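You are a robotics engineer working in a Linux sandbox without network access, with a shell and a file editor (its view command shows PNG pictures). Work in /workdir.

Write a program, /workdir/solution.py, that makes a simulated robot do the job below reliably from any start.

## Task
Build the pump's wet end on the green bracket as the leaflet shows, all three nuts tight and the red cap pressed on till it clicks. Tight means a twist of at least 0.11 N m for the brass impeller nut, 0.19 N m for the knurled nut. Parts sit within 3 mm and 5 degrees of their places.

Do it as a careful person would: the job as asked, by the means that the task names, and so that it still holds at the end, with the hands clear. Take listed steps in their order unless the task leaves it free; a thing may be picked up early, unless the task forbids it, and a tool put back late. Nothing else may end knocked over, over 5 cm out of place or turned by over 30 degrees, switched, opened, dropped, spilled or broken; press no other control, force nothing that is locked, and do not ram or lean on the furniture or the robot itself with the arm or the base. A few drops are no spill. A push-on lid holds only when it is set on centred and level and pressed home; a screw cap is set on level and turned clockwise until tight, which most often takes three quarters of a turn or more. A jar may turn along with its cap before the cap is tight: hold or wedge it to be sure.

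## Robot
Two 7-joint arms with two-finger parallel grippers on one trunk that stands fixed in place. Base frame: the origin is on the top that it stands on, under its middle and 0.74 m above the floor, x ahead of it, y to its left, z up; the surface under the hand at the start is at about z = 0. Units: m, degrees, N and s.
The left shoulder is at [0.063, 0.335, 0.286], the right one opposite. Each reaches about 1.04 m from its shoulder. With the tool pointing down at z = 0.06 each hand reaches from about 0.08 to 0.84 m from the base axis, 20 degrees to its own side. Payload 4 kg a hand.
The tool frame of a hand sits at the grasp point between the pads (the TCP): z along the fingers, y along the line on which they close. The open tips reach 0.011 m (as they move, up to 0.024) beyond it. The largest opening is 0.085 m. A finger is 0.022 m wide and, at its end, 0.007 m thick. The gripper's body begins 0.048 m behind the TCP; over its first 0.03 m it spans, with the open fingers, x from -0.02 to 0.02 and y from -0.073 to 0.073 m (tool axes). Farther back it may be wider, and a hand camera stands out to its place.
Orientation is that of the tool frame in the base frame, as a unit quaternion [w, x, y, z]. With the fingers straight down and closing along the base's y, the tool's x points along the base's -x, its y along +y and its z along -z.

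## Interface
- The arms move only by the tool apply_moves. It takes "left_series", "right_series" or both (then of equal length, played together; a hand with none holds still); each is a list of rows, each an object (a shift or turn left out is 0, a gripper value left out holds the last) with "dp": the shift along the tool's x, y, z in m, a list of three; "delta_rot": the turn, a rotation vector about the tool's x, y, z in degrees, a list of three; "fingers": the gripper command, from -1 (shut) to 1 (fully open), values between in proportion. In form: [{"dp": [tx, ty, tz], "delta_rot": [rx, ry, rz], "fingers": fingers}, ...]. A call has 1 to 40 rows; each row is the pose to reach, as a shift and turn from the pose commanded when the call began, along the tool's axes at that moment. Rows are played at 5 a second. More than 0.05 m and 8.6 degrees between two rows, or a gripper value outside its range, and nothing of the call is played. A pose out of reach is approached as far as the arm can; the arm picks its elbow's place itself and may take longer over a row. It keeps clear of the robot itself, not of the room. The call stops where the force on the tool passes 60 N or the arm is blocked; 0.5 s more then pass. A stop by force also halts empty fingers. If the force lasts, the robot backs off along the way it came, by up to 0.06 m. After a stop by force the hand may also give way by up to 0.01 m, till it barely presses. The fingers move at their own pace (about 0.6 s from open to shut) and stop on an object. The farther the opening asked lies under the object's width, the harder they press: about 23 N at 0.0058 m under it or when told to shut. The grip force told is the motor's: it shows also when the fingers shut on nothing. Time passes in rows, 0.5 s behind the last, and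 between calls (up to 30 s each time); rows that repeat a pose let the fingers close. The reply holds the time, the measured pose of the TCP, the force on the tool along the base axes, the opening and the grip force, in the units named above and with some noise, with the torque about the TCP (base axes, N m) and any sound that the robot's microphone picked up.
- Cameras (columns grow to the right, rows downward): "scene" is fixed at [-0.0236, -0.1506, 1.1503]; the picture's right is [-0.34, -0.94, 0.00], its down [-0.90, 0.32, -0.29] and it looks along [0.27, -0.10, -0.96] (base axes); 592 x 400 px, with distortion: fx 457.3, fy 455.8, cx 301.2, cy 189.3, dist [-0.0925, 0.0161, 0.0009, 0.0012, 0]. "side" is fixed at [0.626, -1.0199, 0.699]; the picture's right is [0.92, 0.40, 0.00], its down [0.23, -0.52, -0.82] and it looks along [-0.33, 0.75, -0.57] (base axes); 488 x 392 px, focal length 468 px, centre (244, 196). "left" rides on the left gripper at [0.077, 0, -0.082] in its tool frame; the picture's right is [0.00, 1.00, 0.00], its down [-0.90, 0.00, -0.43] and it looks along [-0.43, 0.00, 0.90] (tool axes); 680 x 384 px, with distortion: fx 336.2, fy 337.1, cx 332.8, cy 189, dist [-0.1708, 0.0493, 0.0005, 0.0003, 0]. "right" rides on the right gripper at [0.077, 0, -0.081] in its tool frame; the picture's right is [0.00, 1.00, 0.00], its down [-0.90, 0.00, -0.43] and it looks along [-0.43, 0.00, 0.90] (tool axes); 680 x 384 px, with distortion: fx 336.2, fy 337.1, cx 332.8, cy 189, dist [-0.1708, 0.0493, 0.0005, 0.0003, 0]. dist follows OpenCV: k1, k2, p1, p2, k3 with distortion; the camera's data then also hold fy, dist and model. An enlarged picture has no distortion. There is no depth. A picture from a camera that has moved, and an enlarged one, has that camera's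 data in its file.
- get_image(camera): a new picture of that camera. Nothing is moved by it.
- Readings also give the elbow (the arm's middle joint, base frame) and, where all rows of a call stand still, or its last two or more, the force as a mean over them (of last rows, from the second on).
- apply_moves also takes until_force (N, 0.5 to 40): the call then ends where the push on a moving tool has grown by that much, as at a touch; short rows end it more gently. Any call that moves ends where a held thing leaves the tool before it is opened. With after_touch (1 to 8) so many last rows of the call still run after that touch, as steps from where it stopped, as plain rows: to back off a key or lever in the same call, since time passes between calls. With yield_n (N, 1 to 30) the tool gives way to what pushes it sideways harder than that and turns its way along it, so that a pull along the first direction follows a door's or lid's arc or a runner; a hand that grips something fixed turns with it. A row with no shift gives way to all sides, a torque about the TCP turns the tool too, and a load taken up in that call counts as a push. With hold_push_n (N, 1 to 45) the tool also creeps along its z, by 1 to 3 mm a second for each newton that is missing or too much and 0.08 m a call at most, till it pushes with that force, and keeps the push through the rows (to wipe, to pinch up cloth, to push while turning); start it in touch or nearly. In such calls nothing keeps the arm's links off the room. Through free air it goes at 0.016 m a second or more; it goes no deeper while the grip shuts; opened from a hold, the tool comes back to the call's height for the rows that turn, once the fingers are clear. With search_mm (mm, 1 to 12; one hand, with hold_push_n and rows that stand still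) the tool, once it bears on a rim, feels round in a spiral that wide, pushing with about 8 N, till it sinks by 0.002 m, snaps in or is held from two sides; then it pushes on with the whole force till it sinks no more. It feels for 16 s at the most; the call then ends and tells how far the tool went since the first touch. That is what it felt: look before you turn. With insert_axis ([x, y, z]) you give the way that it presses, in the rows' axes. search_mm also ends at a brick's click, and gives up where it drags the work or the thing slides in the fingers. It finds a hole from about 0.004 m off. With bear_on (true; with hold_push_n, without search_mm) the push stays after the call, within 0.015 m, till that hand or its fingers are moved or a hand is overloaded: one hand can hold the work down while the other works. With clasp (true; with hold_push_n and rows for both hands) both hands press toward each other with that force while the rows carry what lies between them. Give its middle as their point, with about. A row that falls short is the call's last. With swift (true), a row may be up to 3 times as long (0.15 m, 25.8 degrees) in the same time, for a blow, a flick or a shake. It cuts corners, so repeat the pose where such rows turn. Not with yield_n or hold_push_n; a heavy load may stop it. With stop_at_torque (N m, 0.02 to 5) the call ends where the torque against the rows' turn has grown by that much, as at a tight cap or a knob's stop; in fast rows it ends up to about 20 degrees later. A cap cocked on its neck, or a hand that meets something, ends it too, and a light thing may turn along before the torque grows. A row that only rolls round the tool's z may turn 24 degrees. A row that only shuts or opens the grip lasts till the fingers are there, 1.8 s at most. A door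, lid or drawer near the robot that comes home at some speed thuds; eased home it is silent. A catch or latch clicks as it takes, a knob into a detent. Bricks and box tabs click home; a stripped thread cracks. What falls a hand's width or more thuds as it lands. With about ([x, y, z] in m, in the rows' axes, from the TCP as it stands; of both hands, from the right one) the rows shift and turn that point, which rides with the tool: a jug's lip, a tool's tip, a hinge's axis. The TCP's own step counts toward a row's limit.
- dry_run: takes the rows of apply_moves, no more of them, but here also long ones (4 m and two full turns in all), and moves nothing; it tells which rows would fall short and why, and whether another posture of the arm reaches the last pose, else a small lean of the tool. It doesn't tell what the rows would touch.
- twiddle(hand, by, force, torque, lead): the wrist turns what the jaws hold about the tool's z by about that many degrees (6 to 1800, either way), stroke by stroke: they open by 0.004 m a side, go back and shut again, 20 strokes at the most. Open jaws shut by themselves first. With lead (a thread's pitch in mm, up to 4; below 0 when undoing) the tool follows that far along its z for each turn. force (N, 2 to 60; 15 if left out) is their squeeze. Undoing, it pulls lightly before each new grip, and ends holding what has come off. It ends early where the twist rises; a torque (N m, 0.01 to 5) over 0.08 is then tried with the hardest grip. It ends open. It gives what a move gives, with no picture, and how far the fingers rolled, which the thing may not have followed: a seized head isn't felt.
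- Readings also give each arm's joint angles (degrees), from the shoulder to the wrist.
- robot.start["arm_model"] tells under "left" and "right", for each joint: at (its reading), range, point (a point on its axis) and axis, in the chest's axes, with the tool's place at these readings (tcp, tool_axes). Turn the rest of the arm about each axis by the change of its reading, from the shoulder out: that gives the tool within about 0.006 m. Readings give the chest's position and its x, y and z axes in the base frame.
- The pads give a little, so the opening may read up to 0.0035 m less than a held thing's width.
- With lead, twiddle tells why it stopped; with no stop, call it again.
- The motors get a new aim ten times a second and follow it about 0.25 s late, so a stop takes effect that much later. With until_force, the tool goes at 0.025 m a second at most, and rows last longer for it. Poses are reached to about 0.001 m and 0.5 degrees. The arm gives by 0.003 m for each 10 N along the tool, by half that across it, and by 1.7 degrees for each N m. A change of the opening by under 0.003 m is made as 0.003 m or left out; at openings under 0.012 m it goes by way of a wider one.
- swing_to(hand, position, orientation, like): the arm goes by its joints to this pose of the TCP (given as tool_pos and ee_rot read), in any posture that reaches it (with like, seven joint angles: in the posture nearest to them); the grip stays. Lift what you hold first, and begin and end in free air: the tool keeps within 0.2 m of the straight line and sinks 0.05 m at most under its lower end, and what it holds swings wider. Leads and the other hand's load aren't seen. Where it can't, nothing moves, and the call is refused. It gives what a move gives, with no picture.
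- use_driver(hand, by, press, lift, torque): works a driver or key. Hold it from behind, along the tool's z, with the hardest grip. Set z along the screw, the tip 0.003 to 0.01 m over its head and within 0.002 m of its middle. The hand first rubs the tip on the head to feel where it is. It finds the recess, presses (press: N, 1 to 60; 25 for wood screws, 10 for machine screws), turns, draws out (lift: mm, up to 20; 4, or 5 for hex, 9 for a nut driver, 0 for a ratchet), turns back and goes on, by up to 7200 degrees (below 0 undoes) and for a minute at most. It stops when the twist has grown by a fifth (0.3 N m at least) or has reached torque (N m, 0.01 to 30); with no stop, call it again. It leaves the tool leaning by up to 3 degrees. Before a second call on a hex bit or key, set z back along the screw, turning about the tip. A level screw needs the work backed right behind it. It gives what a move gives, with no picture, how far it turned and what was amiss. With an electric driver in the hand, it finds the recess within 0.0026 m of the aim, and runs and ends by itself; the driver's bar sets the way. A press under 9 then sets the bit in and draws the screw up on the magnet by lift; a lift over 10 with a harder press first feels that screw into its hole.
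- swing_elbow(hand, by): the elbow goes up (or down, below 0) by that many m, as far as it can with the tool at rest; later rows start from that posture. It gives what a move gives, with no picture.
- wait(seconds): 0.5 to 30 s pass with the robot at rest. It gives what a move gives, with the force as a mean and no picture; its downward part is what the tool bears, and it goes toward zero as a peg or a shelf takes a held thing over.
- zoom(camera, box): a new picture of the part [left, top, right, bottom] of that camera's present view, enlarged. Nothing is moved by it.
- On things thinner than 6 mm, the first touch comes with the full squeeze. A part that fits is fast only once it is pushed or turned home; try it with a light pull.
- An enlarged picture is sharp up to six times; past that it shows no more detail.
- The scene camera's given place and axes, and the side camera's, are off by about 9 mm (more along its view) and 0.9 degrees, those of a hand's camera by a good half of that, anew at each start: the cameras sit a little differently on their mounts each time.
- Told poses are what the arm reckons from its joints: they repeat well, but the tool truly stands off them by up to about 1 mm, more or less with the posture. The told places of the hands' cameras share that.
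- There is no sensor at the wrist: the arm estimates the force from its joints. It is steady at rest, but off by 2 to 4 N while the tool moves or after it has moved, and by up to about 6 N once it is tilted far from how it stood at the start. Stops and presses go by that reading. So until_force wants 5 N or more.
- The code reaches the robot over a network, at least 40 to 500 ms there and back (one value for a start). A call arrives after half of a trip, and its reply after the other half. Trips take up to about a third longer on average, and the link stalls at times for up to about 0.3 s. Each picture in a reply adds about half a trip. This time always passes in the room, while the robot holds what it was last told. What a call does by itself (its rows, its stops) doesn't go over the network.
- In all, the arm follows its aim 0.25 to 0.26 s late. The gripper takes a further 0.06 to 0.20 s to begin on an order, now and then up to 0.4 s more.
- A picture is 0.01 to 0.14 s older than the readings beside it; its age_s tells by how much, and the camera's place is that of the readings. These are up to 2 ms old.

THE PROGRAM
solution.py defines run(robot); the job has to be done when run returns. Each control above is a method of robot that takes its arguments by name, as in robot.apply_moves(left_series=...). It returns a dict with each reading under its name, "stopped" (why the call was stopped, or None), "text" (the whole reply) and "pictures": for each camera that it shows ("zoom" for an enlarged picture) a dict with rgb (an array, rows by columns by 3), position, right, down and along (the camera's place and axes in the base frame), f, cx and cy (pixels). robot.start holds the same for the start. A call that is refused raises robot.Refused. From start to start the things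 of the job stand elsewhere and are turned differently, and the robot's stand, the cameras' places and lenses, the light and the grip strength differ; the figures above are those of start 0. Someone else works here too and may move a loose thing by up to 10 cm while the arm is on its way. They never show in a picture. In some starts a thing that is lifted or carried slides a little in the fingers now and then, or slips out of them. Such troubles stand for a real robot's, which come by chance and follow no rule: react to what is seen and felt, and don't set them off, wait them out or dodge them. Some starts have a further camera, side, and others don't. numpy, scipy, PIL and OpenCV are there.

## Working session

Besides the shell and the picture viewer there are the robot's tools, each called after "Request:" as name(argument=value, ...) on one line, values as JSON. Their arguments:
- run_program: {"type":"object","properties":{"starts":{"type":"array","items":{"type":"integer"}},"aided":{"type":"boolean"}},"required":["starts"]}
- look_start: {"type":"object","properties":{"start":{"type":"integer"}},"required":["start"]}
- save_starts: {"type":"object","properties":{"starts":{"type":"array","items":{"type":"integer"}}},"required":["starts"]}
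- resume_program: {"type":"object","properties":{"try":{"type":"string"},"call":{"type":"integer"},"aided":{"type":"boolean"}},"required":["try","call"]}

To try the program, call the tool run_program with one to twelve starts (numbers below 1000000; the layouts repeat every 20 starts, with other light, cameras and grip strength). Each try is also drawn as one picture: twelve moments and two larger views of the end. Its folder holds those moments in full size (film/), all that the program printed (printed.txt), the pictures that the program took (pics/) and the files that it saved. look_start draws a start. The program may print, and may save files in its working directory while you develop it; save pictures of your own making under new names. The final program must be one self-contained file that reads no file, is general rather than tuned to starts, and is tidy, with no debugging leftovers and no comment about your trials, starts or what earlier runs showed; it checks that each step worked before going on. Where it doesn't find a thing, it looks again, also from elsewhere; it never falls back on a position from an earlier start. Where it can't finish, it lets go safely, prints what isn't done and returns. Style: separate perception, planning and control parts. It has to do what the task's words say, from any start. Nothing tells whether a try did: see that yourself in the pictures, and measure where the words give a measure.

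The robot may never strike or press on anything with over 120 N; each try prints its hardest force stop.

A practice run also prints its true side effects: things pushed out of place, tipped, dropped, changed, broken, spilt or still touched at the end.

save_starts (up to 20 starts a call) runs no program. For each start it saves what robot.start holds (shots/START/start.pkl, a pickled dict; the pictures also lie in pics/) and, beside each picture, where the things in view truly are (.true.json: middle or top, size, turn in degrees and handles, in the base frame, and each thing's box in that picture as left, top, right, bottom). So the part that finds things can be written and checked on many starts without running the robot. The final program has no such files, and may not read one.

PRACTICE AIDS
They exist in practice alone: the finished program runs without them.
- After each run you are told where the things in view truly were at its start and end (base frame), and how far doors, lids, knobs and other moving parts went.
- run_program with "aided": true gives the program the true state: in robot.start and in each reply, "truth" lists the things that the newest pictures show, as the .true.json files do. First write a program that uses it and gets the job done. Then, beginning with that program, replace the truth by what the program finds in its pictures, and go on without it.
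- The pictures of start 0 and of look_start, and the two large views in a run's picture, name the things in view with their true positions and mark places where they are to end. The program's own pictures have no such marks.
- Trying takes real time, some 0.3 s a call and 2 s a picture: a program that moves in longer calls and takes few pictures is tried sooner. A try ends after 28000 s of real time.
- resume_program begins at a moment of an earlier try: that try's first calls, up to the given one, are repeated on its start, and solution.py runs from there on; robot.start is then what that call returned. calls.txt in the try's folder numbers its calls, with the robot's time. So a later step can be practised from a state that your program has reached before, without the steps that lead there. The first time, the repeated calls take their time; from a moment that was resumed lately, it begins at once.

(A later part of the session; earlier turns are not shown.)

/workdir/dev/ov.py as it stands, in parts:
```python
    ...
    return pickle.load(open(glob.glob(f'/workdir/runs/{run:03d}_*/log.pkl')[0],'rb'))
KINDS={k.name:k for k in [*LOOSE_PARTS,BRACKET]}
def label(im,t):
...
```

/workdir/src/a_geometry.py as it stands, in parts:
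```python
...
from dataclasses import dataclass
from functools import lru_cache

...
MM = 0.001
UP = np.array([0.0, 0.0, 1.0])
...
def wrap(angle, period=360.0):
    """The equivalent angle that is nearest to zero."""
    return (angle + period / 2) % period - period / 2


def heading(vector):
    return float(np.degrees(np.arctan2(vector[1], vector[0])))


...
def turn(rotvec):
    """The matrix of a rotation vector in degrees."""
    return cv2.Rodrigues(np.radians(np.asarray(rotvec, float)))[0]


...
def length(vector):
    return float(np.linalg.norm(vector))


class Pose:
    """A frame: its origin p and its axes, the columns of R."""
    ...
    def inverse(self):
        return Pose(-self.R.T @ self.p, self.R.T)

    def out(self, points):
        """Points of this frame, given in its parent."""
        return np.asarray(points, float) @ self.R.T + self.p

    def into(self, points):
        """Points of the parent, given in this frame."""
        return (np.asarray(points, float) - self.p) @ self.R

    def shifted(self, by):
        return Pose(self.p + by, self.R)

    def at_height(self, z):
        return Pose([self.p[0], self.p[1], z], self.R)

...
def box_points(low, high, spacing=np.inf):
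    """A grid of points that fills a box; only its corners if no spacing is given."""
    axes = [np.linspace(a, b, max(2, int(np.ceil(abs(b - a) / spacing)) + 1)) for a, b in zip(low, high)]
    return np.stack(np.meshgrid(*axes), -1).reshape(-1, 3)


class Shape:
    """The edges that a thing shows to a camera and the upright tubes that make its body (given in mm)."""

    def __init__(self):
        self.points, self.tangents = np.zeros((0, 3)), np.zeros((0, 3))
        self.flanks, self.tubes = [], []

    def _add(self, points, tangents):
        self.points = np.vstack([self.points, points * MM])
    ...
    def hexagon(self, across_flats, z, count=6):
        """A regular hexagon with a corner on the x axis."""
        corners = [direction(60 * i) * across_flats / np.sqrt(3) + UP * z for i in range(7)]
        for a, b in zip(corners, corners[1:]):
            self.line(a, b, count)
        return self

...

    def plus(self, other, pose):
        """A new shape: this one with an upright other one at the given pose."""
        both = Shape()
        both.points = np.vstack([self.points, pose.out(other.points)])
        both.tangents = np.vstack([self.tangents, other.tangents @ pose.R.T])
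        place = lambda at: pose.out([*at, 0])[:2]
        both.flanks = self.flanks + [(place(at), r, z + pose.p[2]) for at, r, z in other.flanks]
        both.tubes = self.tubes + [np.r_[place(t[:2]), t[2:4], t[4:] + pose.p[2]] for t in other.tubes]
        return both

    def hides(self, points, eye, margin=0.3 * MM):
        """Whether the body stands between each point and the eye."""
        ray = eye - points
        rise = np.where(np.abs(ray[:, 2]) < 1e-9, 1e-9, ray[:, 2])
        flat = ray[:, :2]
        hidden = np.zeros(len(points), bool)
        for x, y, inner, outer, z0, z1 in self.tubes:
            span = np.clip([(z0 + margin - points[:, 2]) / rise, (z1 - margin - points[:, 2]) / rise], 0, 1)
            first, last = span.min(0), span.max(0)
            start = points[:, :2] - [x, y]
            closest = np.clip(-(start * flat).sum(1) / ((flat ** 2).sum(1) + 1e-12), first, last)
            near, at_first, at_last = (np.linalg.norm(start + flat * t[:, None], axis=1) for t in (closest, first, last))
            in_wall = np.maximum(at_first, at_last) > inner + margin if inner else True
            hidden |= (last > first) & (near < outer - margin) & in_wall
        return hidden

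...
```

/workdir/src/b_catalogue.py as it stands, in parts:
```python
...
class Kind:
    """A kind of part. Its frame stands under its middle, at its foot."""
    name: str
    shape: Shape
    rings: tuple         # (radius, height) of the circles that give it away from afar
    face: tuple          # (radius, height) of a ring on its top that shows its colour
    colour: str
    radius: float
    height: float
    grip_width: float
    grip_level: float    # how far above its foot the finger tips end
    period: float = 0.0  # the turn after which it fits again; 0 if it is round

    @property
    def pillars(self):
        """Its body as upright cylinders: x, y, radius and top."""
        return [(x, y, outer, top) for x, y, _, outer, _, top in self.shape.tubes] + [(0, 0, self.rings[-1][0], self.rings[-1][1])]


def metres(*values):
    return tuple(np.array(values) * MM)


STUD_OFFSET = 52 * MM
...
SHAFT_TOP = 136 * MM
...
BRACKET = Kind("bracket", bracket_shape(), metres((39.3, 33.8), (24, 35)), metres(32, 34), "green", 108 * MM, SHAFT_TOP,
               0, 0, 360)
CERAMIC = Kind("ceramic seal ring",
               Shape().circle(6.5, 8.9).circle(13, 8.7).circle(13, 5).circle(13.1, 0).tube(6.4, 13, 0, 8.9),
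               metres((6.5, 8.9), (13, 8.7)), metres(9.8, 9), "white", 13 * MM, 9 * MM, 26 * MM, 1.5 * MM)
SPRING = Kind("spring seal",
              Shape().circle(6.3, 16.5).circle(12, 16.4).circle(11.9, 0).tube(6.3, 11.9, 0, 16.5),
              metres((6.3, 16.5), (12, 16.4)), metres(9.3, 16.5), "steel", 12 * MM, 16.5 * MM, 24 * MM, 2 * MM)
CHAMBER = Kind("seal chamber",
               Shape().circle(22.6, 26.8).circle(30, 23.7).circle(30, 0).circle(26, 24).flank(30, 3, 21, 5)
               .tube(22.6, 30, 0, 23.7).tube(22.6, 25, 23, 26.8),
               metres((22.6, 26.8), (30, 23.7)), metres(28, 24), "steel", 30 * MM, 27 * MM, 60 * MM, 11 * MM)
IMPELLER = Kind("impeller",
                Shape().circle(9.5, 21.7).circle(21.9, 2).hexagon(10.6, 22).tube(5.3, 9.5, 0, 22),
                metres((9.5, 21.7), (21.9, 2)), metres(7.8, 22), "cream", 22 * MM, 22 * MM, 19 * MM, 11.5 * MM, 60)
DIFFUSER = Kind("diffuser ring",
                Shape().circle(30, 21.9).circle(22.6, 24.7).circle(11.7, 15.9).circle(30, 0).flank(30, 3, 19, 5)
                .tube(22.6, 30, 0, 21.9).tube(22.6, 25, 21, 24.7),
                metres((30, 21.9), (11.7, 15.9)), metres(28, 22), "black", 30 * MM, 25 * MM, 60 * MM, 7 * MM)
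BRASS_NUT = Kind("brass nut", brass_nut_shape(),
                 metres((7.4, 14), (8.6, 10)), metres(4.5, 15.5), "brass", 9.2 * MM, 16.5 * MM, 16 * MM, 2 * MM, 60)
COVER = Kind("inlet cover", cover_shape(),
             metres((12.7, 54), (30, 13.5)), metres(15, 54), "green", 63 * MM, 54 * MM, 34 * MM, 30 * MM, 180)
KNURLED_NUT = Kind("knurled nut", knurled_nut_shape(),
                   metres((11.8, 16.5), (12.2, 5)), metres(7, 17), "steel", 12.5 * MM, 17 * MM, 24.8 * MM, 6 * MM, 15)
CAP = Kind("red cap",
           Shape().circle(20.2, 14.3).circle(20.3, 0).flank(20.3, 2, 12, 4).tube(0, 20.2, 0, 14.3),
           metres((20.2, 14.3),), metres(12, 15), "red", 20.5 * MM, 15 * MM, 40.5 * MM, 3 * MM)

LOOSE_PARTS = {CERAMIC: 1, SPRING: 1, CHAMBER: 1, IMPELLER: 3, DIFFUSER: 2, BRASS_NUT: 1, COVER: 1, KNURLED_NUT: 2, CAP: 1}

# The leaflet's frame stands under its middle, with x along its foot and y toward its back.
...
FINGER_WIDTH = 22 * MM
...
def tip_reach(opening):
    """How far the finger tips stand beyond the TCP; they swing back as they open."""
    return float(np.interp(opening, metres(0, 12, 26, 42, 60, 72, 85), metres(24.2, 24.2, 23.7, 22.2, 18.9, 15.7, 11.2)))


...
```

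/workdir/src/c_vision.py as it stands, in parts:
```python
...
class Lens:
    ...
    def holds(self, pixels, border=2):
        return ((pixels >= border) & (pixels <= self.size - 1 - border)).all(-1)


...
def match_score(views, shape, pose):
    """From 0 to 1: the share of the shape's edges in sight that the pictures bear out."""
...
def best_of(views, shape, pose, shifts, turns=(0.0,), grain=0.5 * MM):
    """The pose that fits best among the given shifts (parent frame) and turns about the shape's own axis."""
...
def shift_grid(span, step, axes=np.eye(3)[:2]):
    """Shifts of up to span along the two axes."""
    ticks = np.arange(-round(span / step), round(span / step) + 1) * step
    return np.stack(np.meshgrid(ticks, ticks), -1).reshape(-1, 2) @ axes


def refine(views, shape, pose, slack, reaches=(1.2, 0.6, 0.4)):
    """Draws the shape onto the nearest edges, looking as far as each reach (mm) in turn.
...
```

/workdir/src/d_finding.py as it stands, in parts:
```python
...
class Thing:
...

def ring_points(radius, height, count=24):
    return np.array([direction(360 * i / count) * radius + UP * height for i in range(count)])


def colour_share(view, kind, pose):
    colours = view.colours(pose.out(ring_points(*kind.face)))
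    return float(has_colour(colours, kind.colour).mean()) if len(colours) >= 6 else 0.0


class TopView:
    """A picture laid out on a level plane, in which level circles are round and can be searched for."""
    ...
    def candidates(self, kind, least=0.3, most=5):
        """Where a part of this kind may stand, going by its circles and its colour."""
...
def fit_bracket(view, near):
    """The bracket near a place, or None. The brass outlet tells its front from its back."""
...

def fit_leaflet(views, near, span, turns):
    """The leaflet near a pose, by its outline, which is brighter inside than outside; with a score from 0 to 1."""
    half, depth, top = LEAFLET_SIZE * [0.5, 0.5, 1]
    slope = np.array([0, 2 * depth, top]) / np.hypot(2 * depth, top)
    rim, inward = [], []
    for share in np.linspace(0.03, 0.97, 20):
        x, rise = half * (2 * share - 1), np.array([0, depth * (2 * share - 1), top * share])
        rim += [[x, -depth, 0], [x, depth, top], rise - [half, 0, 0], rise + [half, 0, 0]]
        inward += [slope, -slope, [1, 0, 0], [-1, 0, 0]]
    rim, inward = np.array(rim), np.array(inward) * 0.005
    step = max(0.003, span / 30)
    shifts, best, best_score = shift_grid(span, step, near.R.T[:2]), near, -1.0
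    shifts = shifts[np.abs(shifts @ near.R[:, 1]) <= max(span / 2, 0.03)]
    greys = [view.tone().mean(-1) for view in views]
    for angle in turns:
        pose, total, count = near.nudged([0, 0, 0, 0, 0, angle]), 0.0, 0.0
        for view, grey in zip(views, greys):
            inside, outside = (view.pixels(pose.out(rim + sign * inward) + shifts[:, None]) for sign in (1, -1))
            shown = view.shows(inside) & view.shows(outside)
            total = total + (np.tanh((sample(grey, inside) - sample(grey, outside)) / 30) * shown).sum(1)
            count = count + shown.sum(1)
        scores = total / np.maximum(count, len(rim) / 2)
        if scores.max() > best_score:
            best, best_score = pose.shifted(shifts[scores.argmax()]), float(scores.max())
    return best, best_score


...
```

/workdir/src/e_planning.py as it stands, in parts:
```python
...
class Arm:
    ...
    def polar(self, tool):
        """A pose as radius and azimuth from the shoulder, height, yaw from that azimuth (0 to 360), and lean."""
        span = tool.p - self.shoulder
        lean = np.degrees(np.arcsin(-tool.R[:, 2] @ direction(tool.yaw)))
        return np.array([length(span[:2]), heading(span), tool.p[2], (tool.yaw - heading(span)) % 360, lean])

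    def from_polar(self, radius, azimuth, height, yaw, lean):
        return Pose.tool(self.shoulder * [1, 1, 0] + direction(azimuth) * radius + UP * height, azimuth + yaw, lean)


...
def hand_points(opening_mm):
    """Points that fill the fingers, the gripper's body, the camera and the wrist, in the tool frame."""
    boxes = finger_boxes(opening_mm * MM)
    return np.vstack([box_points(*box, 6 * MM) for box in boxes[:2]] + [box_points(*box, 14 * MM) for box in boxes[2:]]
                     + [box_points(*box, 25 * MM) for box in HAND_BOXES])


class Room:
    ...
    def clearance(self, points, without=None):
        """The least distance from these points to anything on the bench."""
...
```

```bash
cd /workdir
python - <<'EOF'
p='/workdir/src/a_geometry.py'; s=open(p).read()
old=s[s.index('    def plus(self, other, pose):'):s.index('    def hides(')]
new='''    def among(self, others):
        """The same edges, hidden also by other shapes, each given with its upright pose in this one's frame."""
        shape = Shape()
        shape.points, shape.tangents, shape.flanks = self.points, self.tangents, self.flanks
        shape.tubes = self.tubes + [np.r_[pose.out([*tube[:2], 0])[:2], tube[2:4], tube[4:] + pose.p[2]]
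                                    for other, pose in others for tube in other.tubes]
        return shape

'''
s=s.replace(old,new); open(p,'w').write(s)

p='/workdir/src/b_catalogue.py'; s=open(p).read()
s=s.replace('''    @property
    def pillars(self):
        """Its body as upright cylinders: x, y, radius and top."""
        return [(x, y, outer, top) for x, y, _, outer, _, top in self.shape.tubes] + [(0, 0, self.rings[-1][0], self.rings[-1][1])]
''','''    @property
    def pillars(self):
        """Its body as upright cylinders: x, y, radius and top."""
        return [(x, y, outer, top) for x, y, _, outer, _, top in self.shape.tubes]

    @property
    def hull(self):
        """Points all round its body."""
        return np.vstack([ring_points(outer, z, 12) + [x, y, 0] for x, y, _, outer, *ends in self.shape.tubes for z in ends])
''')
s=s.replace(".hexagon(10.6, 22).tube(5.3, 9.5, 0, 22),",".hexagon(10.6, 22).tube(5.3, 9.5, 0, 22).tube(5.3, 21.9, 0, 2),")
s=s.replace("27 * MM, 60 * MM, 11 * MM)","27 * MM, 60 * MM, 14 * MM)").replace("25 * MM, 60 * MM, 7 * MM)","25 * MM, 60 * MM, 12.5 * MM)")
s=s.replace("24.8 * MM, 6 * MM, 15)","24.8 * MM, 8 * MM, 15)")
s=s.replace('''LOOSE_PARTS = {CERAMIC: 1, SPRING: 1, CHAMBER: 1, IMPELLER: 3, DIFFUSER: 2, BRASS_NUT: 1, COVER: 1, KNURLED_NUT: 2, CAP: 1}
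''','''PARTS = (CERAMIC, SPRING, CHAMBER, IMPELLER, DIFFUSER, BRASS_NUT, COVER, KNURLED_NUT, CAP)


@dataclass(frozen=True, eq=False)
class Step:
    """A step of the leaflet: a part, and its seat in the bracket's frame."""
    kind: Kind
    seat: Pose
    pitch: float = 0.0   # of a nut's thread, in mm
    torque: float = 0.0  # what a nut is tightened to, in N m


def seat_at(x, z, yaw=0.0):
    return Pose.upright([x * MM, 0, z * MM], yaw)


STEPS = (Step(CERAMIC, seat_at(0, 34)),
         Step(SPRING, seat_at(0, 43)),
         Step(CHAMBER, seat_at(0, 34)),
         Step(IMPELLER, seat_at(0, 59.5, 30)),
         Step(DIFFUSER, seat_at(0, 58)),
         Step(IMPELLER, seat_at(0, 81.5, 30)),
         Step(DIFFUSER, seat_at(0, 80)),
         Step(IMPELLER, seat_at(0, 103.5, 30)),
         Step(BRASS_NUT, seat_at(0, 125), pitch=1.25, torque=0.16),
         Step(COVER, seat_at(0, 102)),
         Step(KNURLED_NUT, seat_at(52, 118), pitch=1.0, torque=0.27),
         Step(KNURLED_NUT, seat_at(-52, 118), pitch=1.0, torque=0.27),
         Step(CAP, seat_at(0, 144)))
''')
open(p,'w').write(s)

p='/workdir/src/d_finding.py'; s=open(p).read()
old=s[s.index('def ring_points('):s.index('def colour_share(')]
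s=s.replace(old,''); open(p,'w').write(s)
p='/workdir/src/a_geometry.py'; s=open(p).read()
s=s.replace('class Shape:',old+'class Shape:'); open(p,'w').write(s)
EOF
sed -i 's/\[\*LOOSE_PARTS,BRACKET\]/[*PARTS,BRACKET]/' dev/ov.py
python - <<'EOF'
p='/workdir/src/d_finding.py'; s=open(p).read()
s=s.replace('''def fit_leaflet(views''','''def find_bracket(views):
    """The bracket's pose as the best of these views shows it, or None."""
    found = [fit_bracket(view, near.pose) for view in views for near in TopView(view).candidates(BRACKET, 0.2, 3)]
    found = [thing for thing in found if thing and thing.score > 0.35]
    return max(found, key=lambda thing: thing.score).pose if found else None


def fit_held(view, thing):
    """A part in the fingers as the view shows it, given the pose in the tool frame that it had before."""
    kind, before = thing.kind, view.tool @ thing.pose
    pose = best_of([view], kind.shape, before, shift_grid(3 * MM, 0.4 * MM))
    pose = refine([view], kind.shape, pose, [2, 2, 1, 2, 2, 3 if kind.period else 0])
    return Thing(kind, view.tool.inverse() @ pose, match_score([view], kind.shape, pose))


def fit_seated(view, kind, seat, others):
    """A part at or above its seat as the view shows it; others are the things round it."""
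    shape = kind.shape.among([(other.kind.shape, seat.inverse() @ other.pose) for other in others])
    heights = np.arange(-4, max(20, (SHAFT_TOP - seat.p[2]) / MM), 0.5)[:, None] * MM * UP
    turns = np.arange(0, kind.period, kind.period / 12) if kind in (BRASS_NUT, KNURLED_NUT) else (0.0,)
    pose = best_of([view], shape, seat, heights, turns, MM)
    pose = refine([view], shape, pose, [0.4, 0.4, 2, 1, 1, 3 if kind.period else 0])
    return Thing(kind, pose, match_score([view], shape, pose))


def fit_leaflet(views''')
open(p,'w').write(s)
p='/workdir/src/c_vision.py'; s=open(p).read()
s+='''def tile_boxes(size, share=0.58):
    """Four overlapping parts that make up a picture."""
    (w, h), (x, y) = np.round(size * share), size - np.round(size * share)
    return [[int(left), int(top), int(left + w), int(top + h)] for top in (0, y) for left in (0, x)]


'''
open(p,'w').write(s)
EOF
cat >> src/e_planning.py <<'EOF'


def eye_pose(mount, point, yaw, lean, distance):
    """The tool's pose from which its camera sees a point at that distance, a little over the picture's middle."""
    camera = Pose.tool([0, 0, 0], yaw, lean) @ mount
    return Pose.tool(point - camera.out([0, -0.1 * distance, distance]), yaw, lean)


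def plan_eye(arm, room, mount, point, yaw, lean, distance):
    """A clear pose in reach that sees the point about as asked (yaw counts from the arm's azimuth), or None."""
    azimuth = heading(point - arm.shoulder)
    changes = sorted(product((0, -20, 20, -45, 45, -90, 90), (0, -10, 10, -20, 20, -35, 35), (0, -0.04, 0.05)),
                     key=lambda change: abs(change[0]) / 2 + abs(change[1]) + abs(change[2]) * 300)
    for by_yaw, by_lean, by_distance in changes:
        pose = eye_pose(mount, point, azimuth + yaw + by_yaw, lean + by_lean, distance + by_distance)
        if arm.slack(pose) > 3 and room.clearance(pose.out(hand_points(85))) > 0.03:
            return pose
    return None


def plan_lookout(hands, room, cells, worth, height):
    """The hand and the pose from which the most worth of the bench's cells is in sight, and which cells those are."""
    best, best_worth = (None, None, None), 0.0
    for hand, radius, azimuth, yaw, lean in product(hands, (0.28, 0.38, 0.48, 0.58), range(-120, 121, 15), (110, 180, 250), (0, 18)):
        pose = hand.arm.from_polar(radius, azimuth, height, yaw, lean)
        camera = pose @ hand.mount
        pixels = hand.lens.pixels(camera.into(cells))
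        seen = hand.lens.holds(pixels, 25) & (pixels[:, 1] < 0.66 * hand.lens.size[1])
        seen &= np.linalg.norm(cells[:, :2] - camera.p[:2], axis=1) < 0.85 * camera.p[2]
        total = worth[seen].sum() * (1 if hand is hands[0] else 0.6)
        if total > best_worth and hand.arm.slack(pose) > 3 and room.clearance(pose.out(hand_points(85))) > 0.05:
            best, best_worth = (hand, pose, seen), total
    return best


@dataclass(frozen=True, eq=False)
class Grasp:
    thing: Thing
    side: str
    yaw: float
    lean: float
    cost: float = 0.0

    @property
    def opening(self):
        return self.thing.kind.grip_width + 12 * MM

    @property
    def pose(self):
        """The part's axis runs through the pads, and their lowest corner ends at its grip level."""
        kind, low_side = self.thing.kind, -np.sign(self.lean)
        tool = Pose.tool([0, 0, 0], self.yaw, self.lean)
        on_axis = tool.out([-low_side * 4 * MM, 0, tip_reach(kind.grip_width)])
        corner = tool.out([-low_side * FINGER_WIDTH / 2, 0, tip_reach(kind.grip_width)])
        return Pose([*(self.thing.pose.p - on_axis)[:2], self.thing.pose.p[2] + kind.grip_level - corner[2]], tool.R)

    @property
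    def hover(self):
        return self.pose.shifted(UP * HOVER)


HOVER = 0.055


def plan_grasps(arms, room, thing, at_hand):
    """The ways to take a standing part, best first: upright, with room to spare and with the arm that is at hand."""
    kind, grasps = thing.kind, []
    yaws = np.arange(0, 360, 60) + thing.pose.yaw if kind is BRASS_NUT else np.arange(0, 360, 15)
    for (side, arm), lean, yaw in product(arms.items(), (0, 12, -12, 20, -20, 30, -30), yaws):
        grasp = Grasp(thing, side, yaw, lean)
        slack = min(arm.slack(grasp.pose), arm.slack(grasp.hover))
        if slack < 0:
            continue
        body = hand_points(round(grasp.opening / MM))
        gap = min(room.clearance(grasp.pose.shifted(UP * rise).out(body), thing) for rise in (0, HOVER))
        if gap > 0:
            cost = (60 * bool(lean) + abs(lean) + 12 * (side != at_hand) + 2 * max(0, 8 - slack)
                    + 500 * MM / (gap + 4 * MM) + 0.06 * abs(arm.polar(grasp.pose)[3] - 180))
            grasps.append(Grasp(thing, side, yaw, lean, cost))
    return sorted(grasps, key=lambda grasp: grasp.cost)


def plan_set_down(arm, room, held, tool):
    """The tool's pose that sets the held part down in a free place, from which it can be taken upright; or None."""
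    best, best_cost = None, np.inf
    body = np.vstack([hand_points(round(held.kind.grip_width / MM) + 12), held.pose.out(held.kind.hull)])
    upright = Pose.upright([0, 0, 0], (tool @ held.pose).yaw)
    for place in room.bracket.out(box_points((-0.36, -0.2, 0), (0.36, 0.12, 0), 0.03)[::2] * [1, 1, 0]):
        reach = length((place - arm.shoulder)[:2])
        free = room.clearance(ring_points(held.kind.radius, 0.003, 8) + place) if 0.3 < reach < 0.62 else 0
        for swivel in range(0, 360, 45) if free > 0.02 else ():
            pose = Pose(place * [1, 1, 0], turn(UP * swivel) @ upright.R) @ held.pose.inverse()
            cost = 1 / min(free, 0.06) + 10 * length(place - tool.p) + 0.01 * abs(wrap(swivel))
            if cost < best_cost and min(arm.slack(pose), arm.slack(pose.shifted(UP * HOVER))) > 5:
                if room.clearance(pose.out(body)) > 0.012:
                    best, best_cost = pose, cost
    return best


def tool_over(held, seat, yaw):
    """The tool's pose, at about that yaw, that holds a part upright on a seat and turned to fit it."""
    tool = Pose.tool([0, 0, 0], yaw)
    part = tool @ held.pose
    swivel = wrap(seat.yaw - part.yaw, held.kind.period) if held.kind in (IMPELLER, COVER) else 0.0
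    if part.tilt > 1.5 and held.kind not in (BRASS_NUT, KNURLED_NUT):
        return Pose.upright(seat.p, part.yaw + swivel) @ held.pose.inverse()
    tool = Pose.tool([0, 0, 0], yaw + swivel)
    return tool.shifted(seat.p - (tool @ held.pose).p)


def plan_fitting_yaw(arm, held, seat):
    """The tool's yaw for fitting a part: the fingers close across the line of the studs, the wrist near its middle."""
    def cost(yaw):
        pose = tool_over(held, seat.at_height(0.15), yaw)
        across = 0 if held.kind in (COVER, CAP) else abs(wrap(pose.yaw - seat.yaw + 30 * (held.kind is IMPELLER), 180))
        return max(across, 10) + 0.25 * abs(arm.polar(pose)[3] - 180) + 20 * max(0, 8 - arm.slack(pose))
    return min(range(0, 360, 10), key=cost)
EOF
sed -i 's/^from functools import lru_cache/from functools import lru_cache\nfrom itertools import product/' src/a_geometry.py
```

```text
(no output)
```

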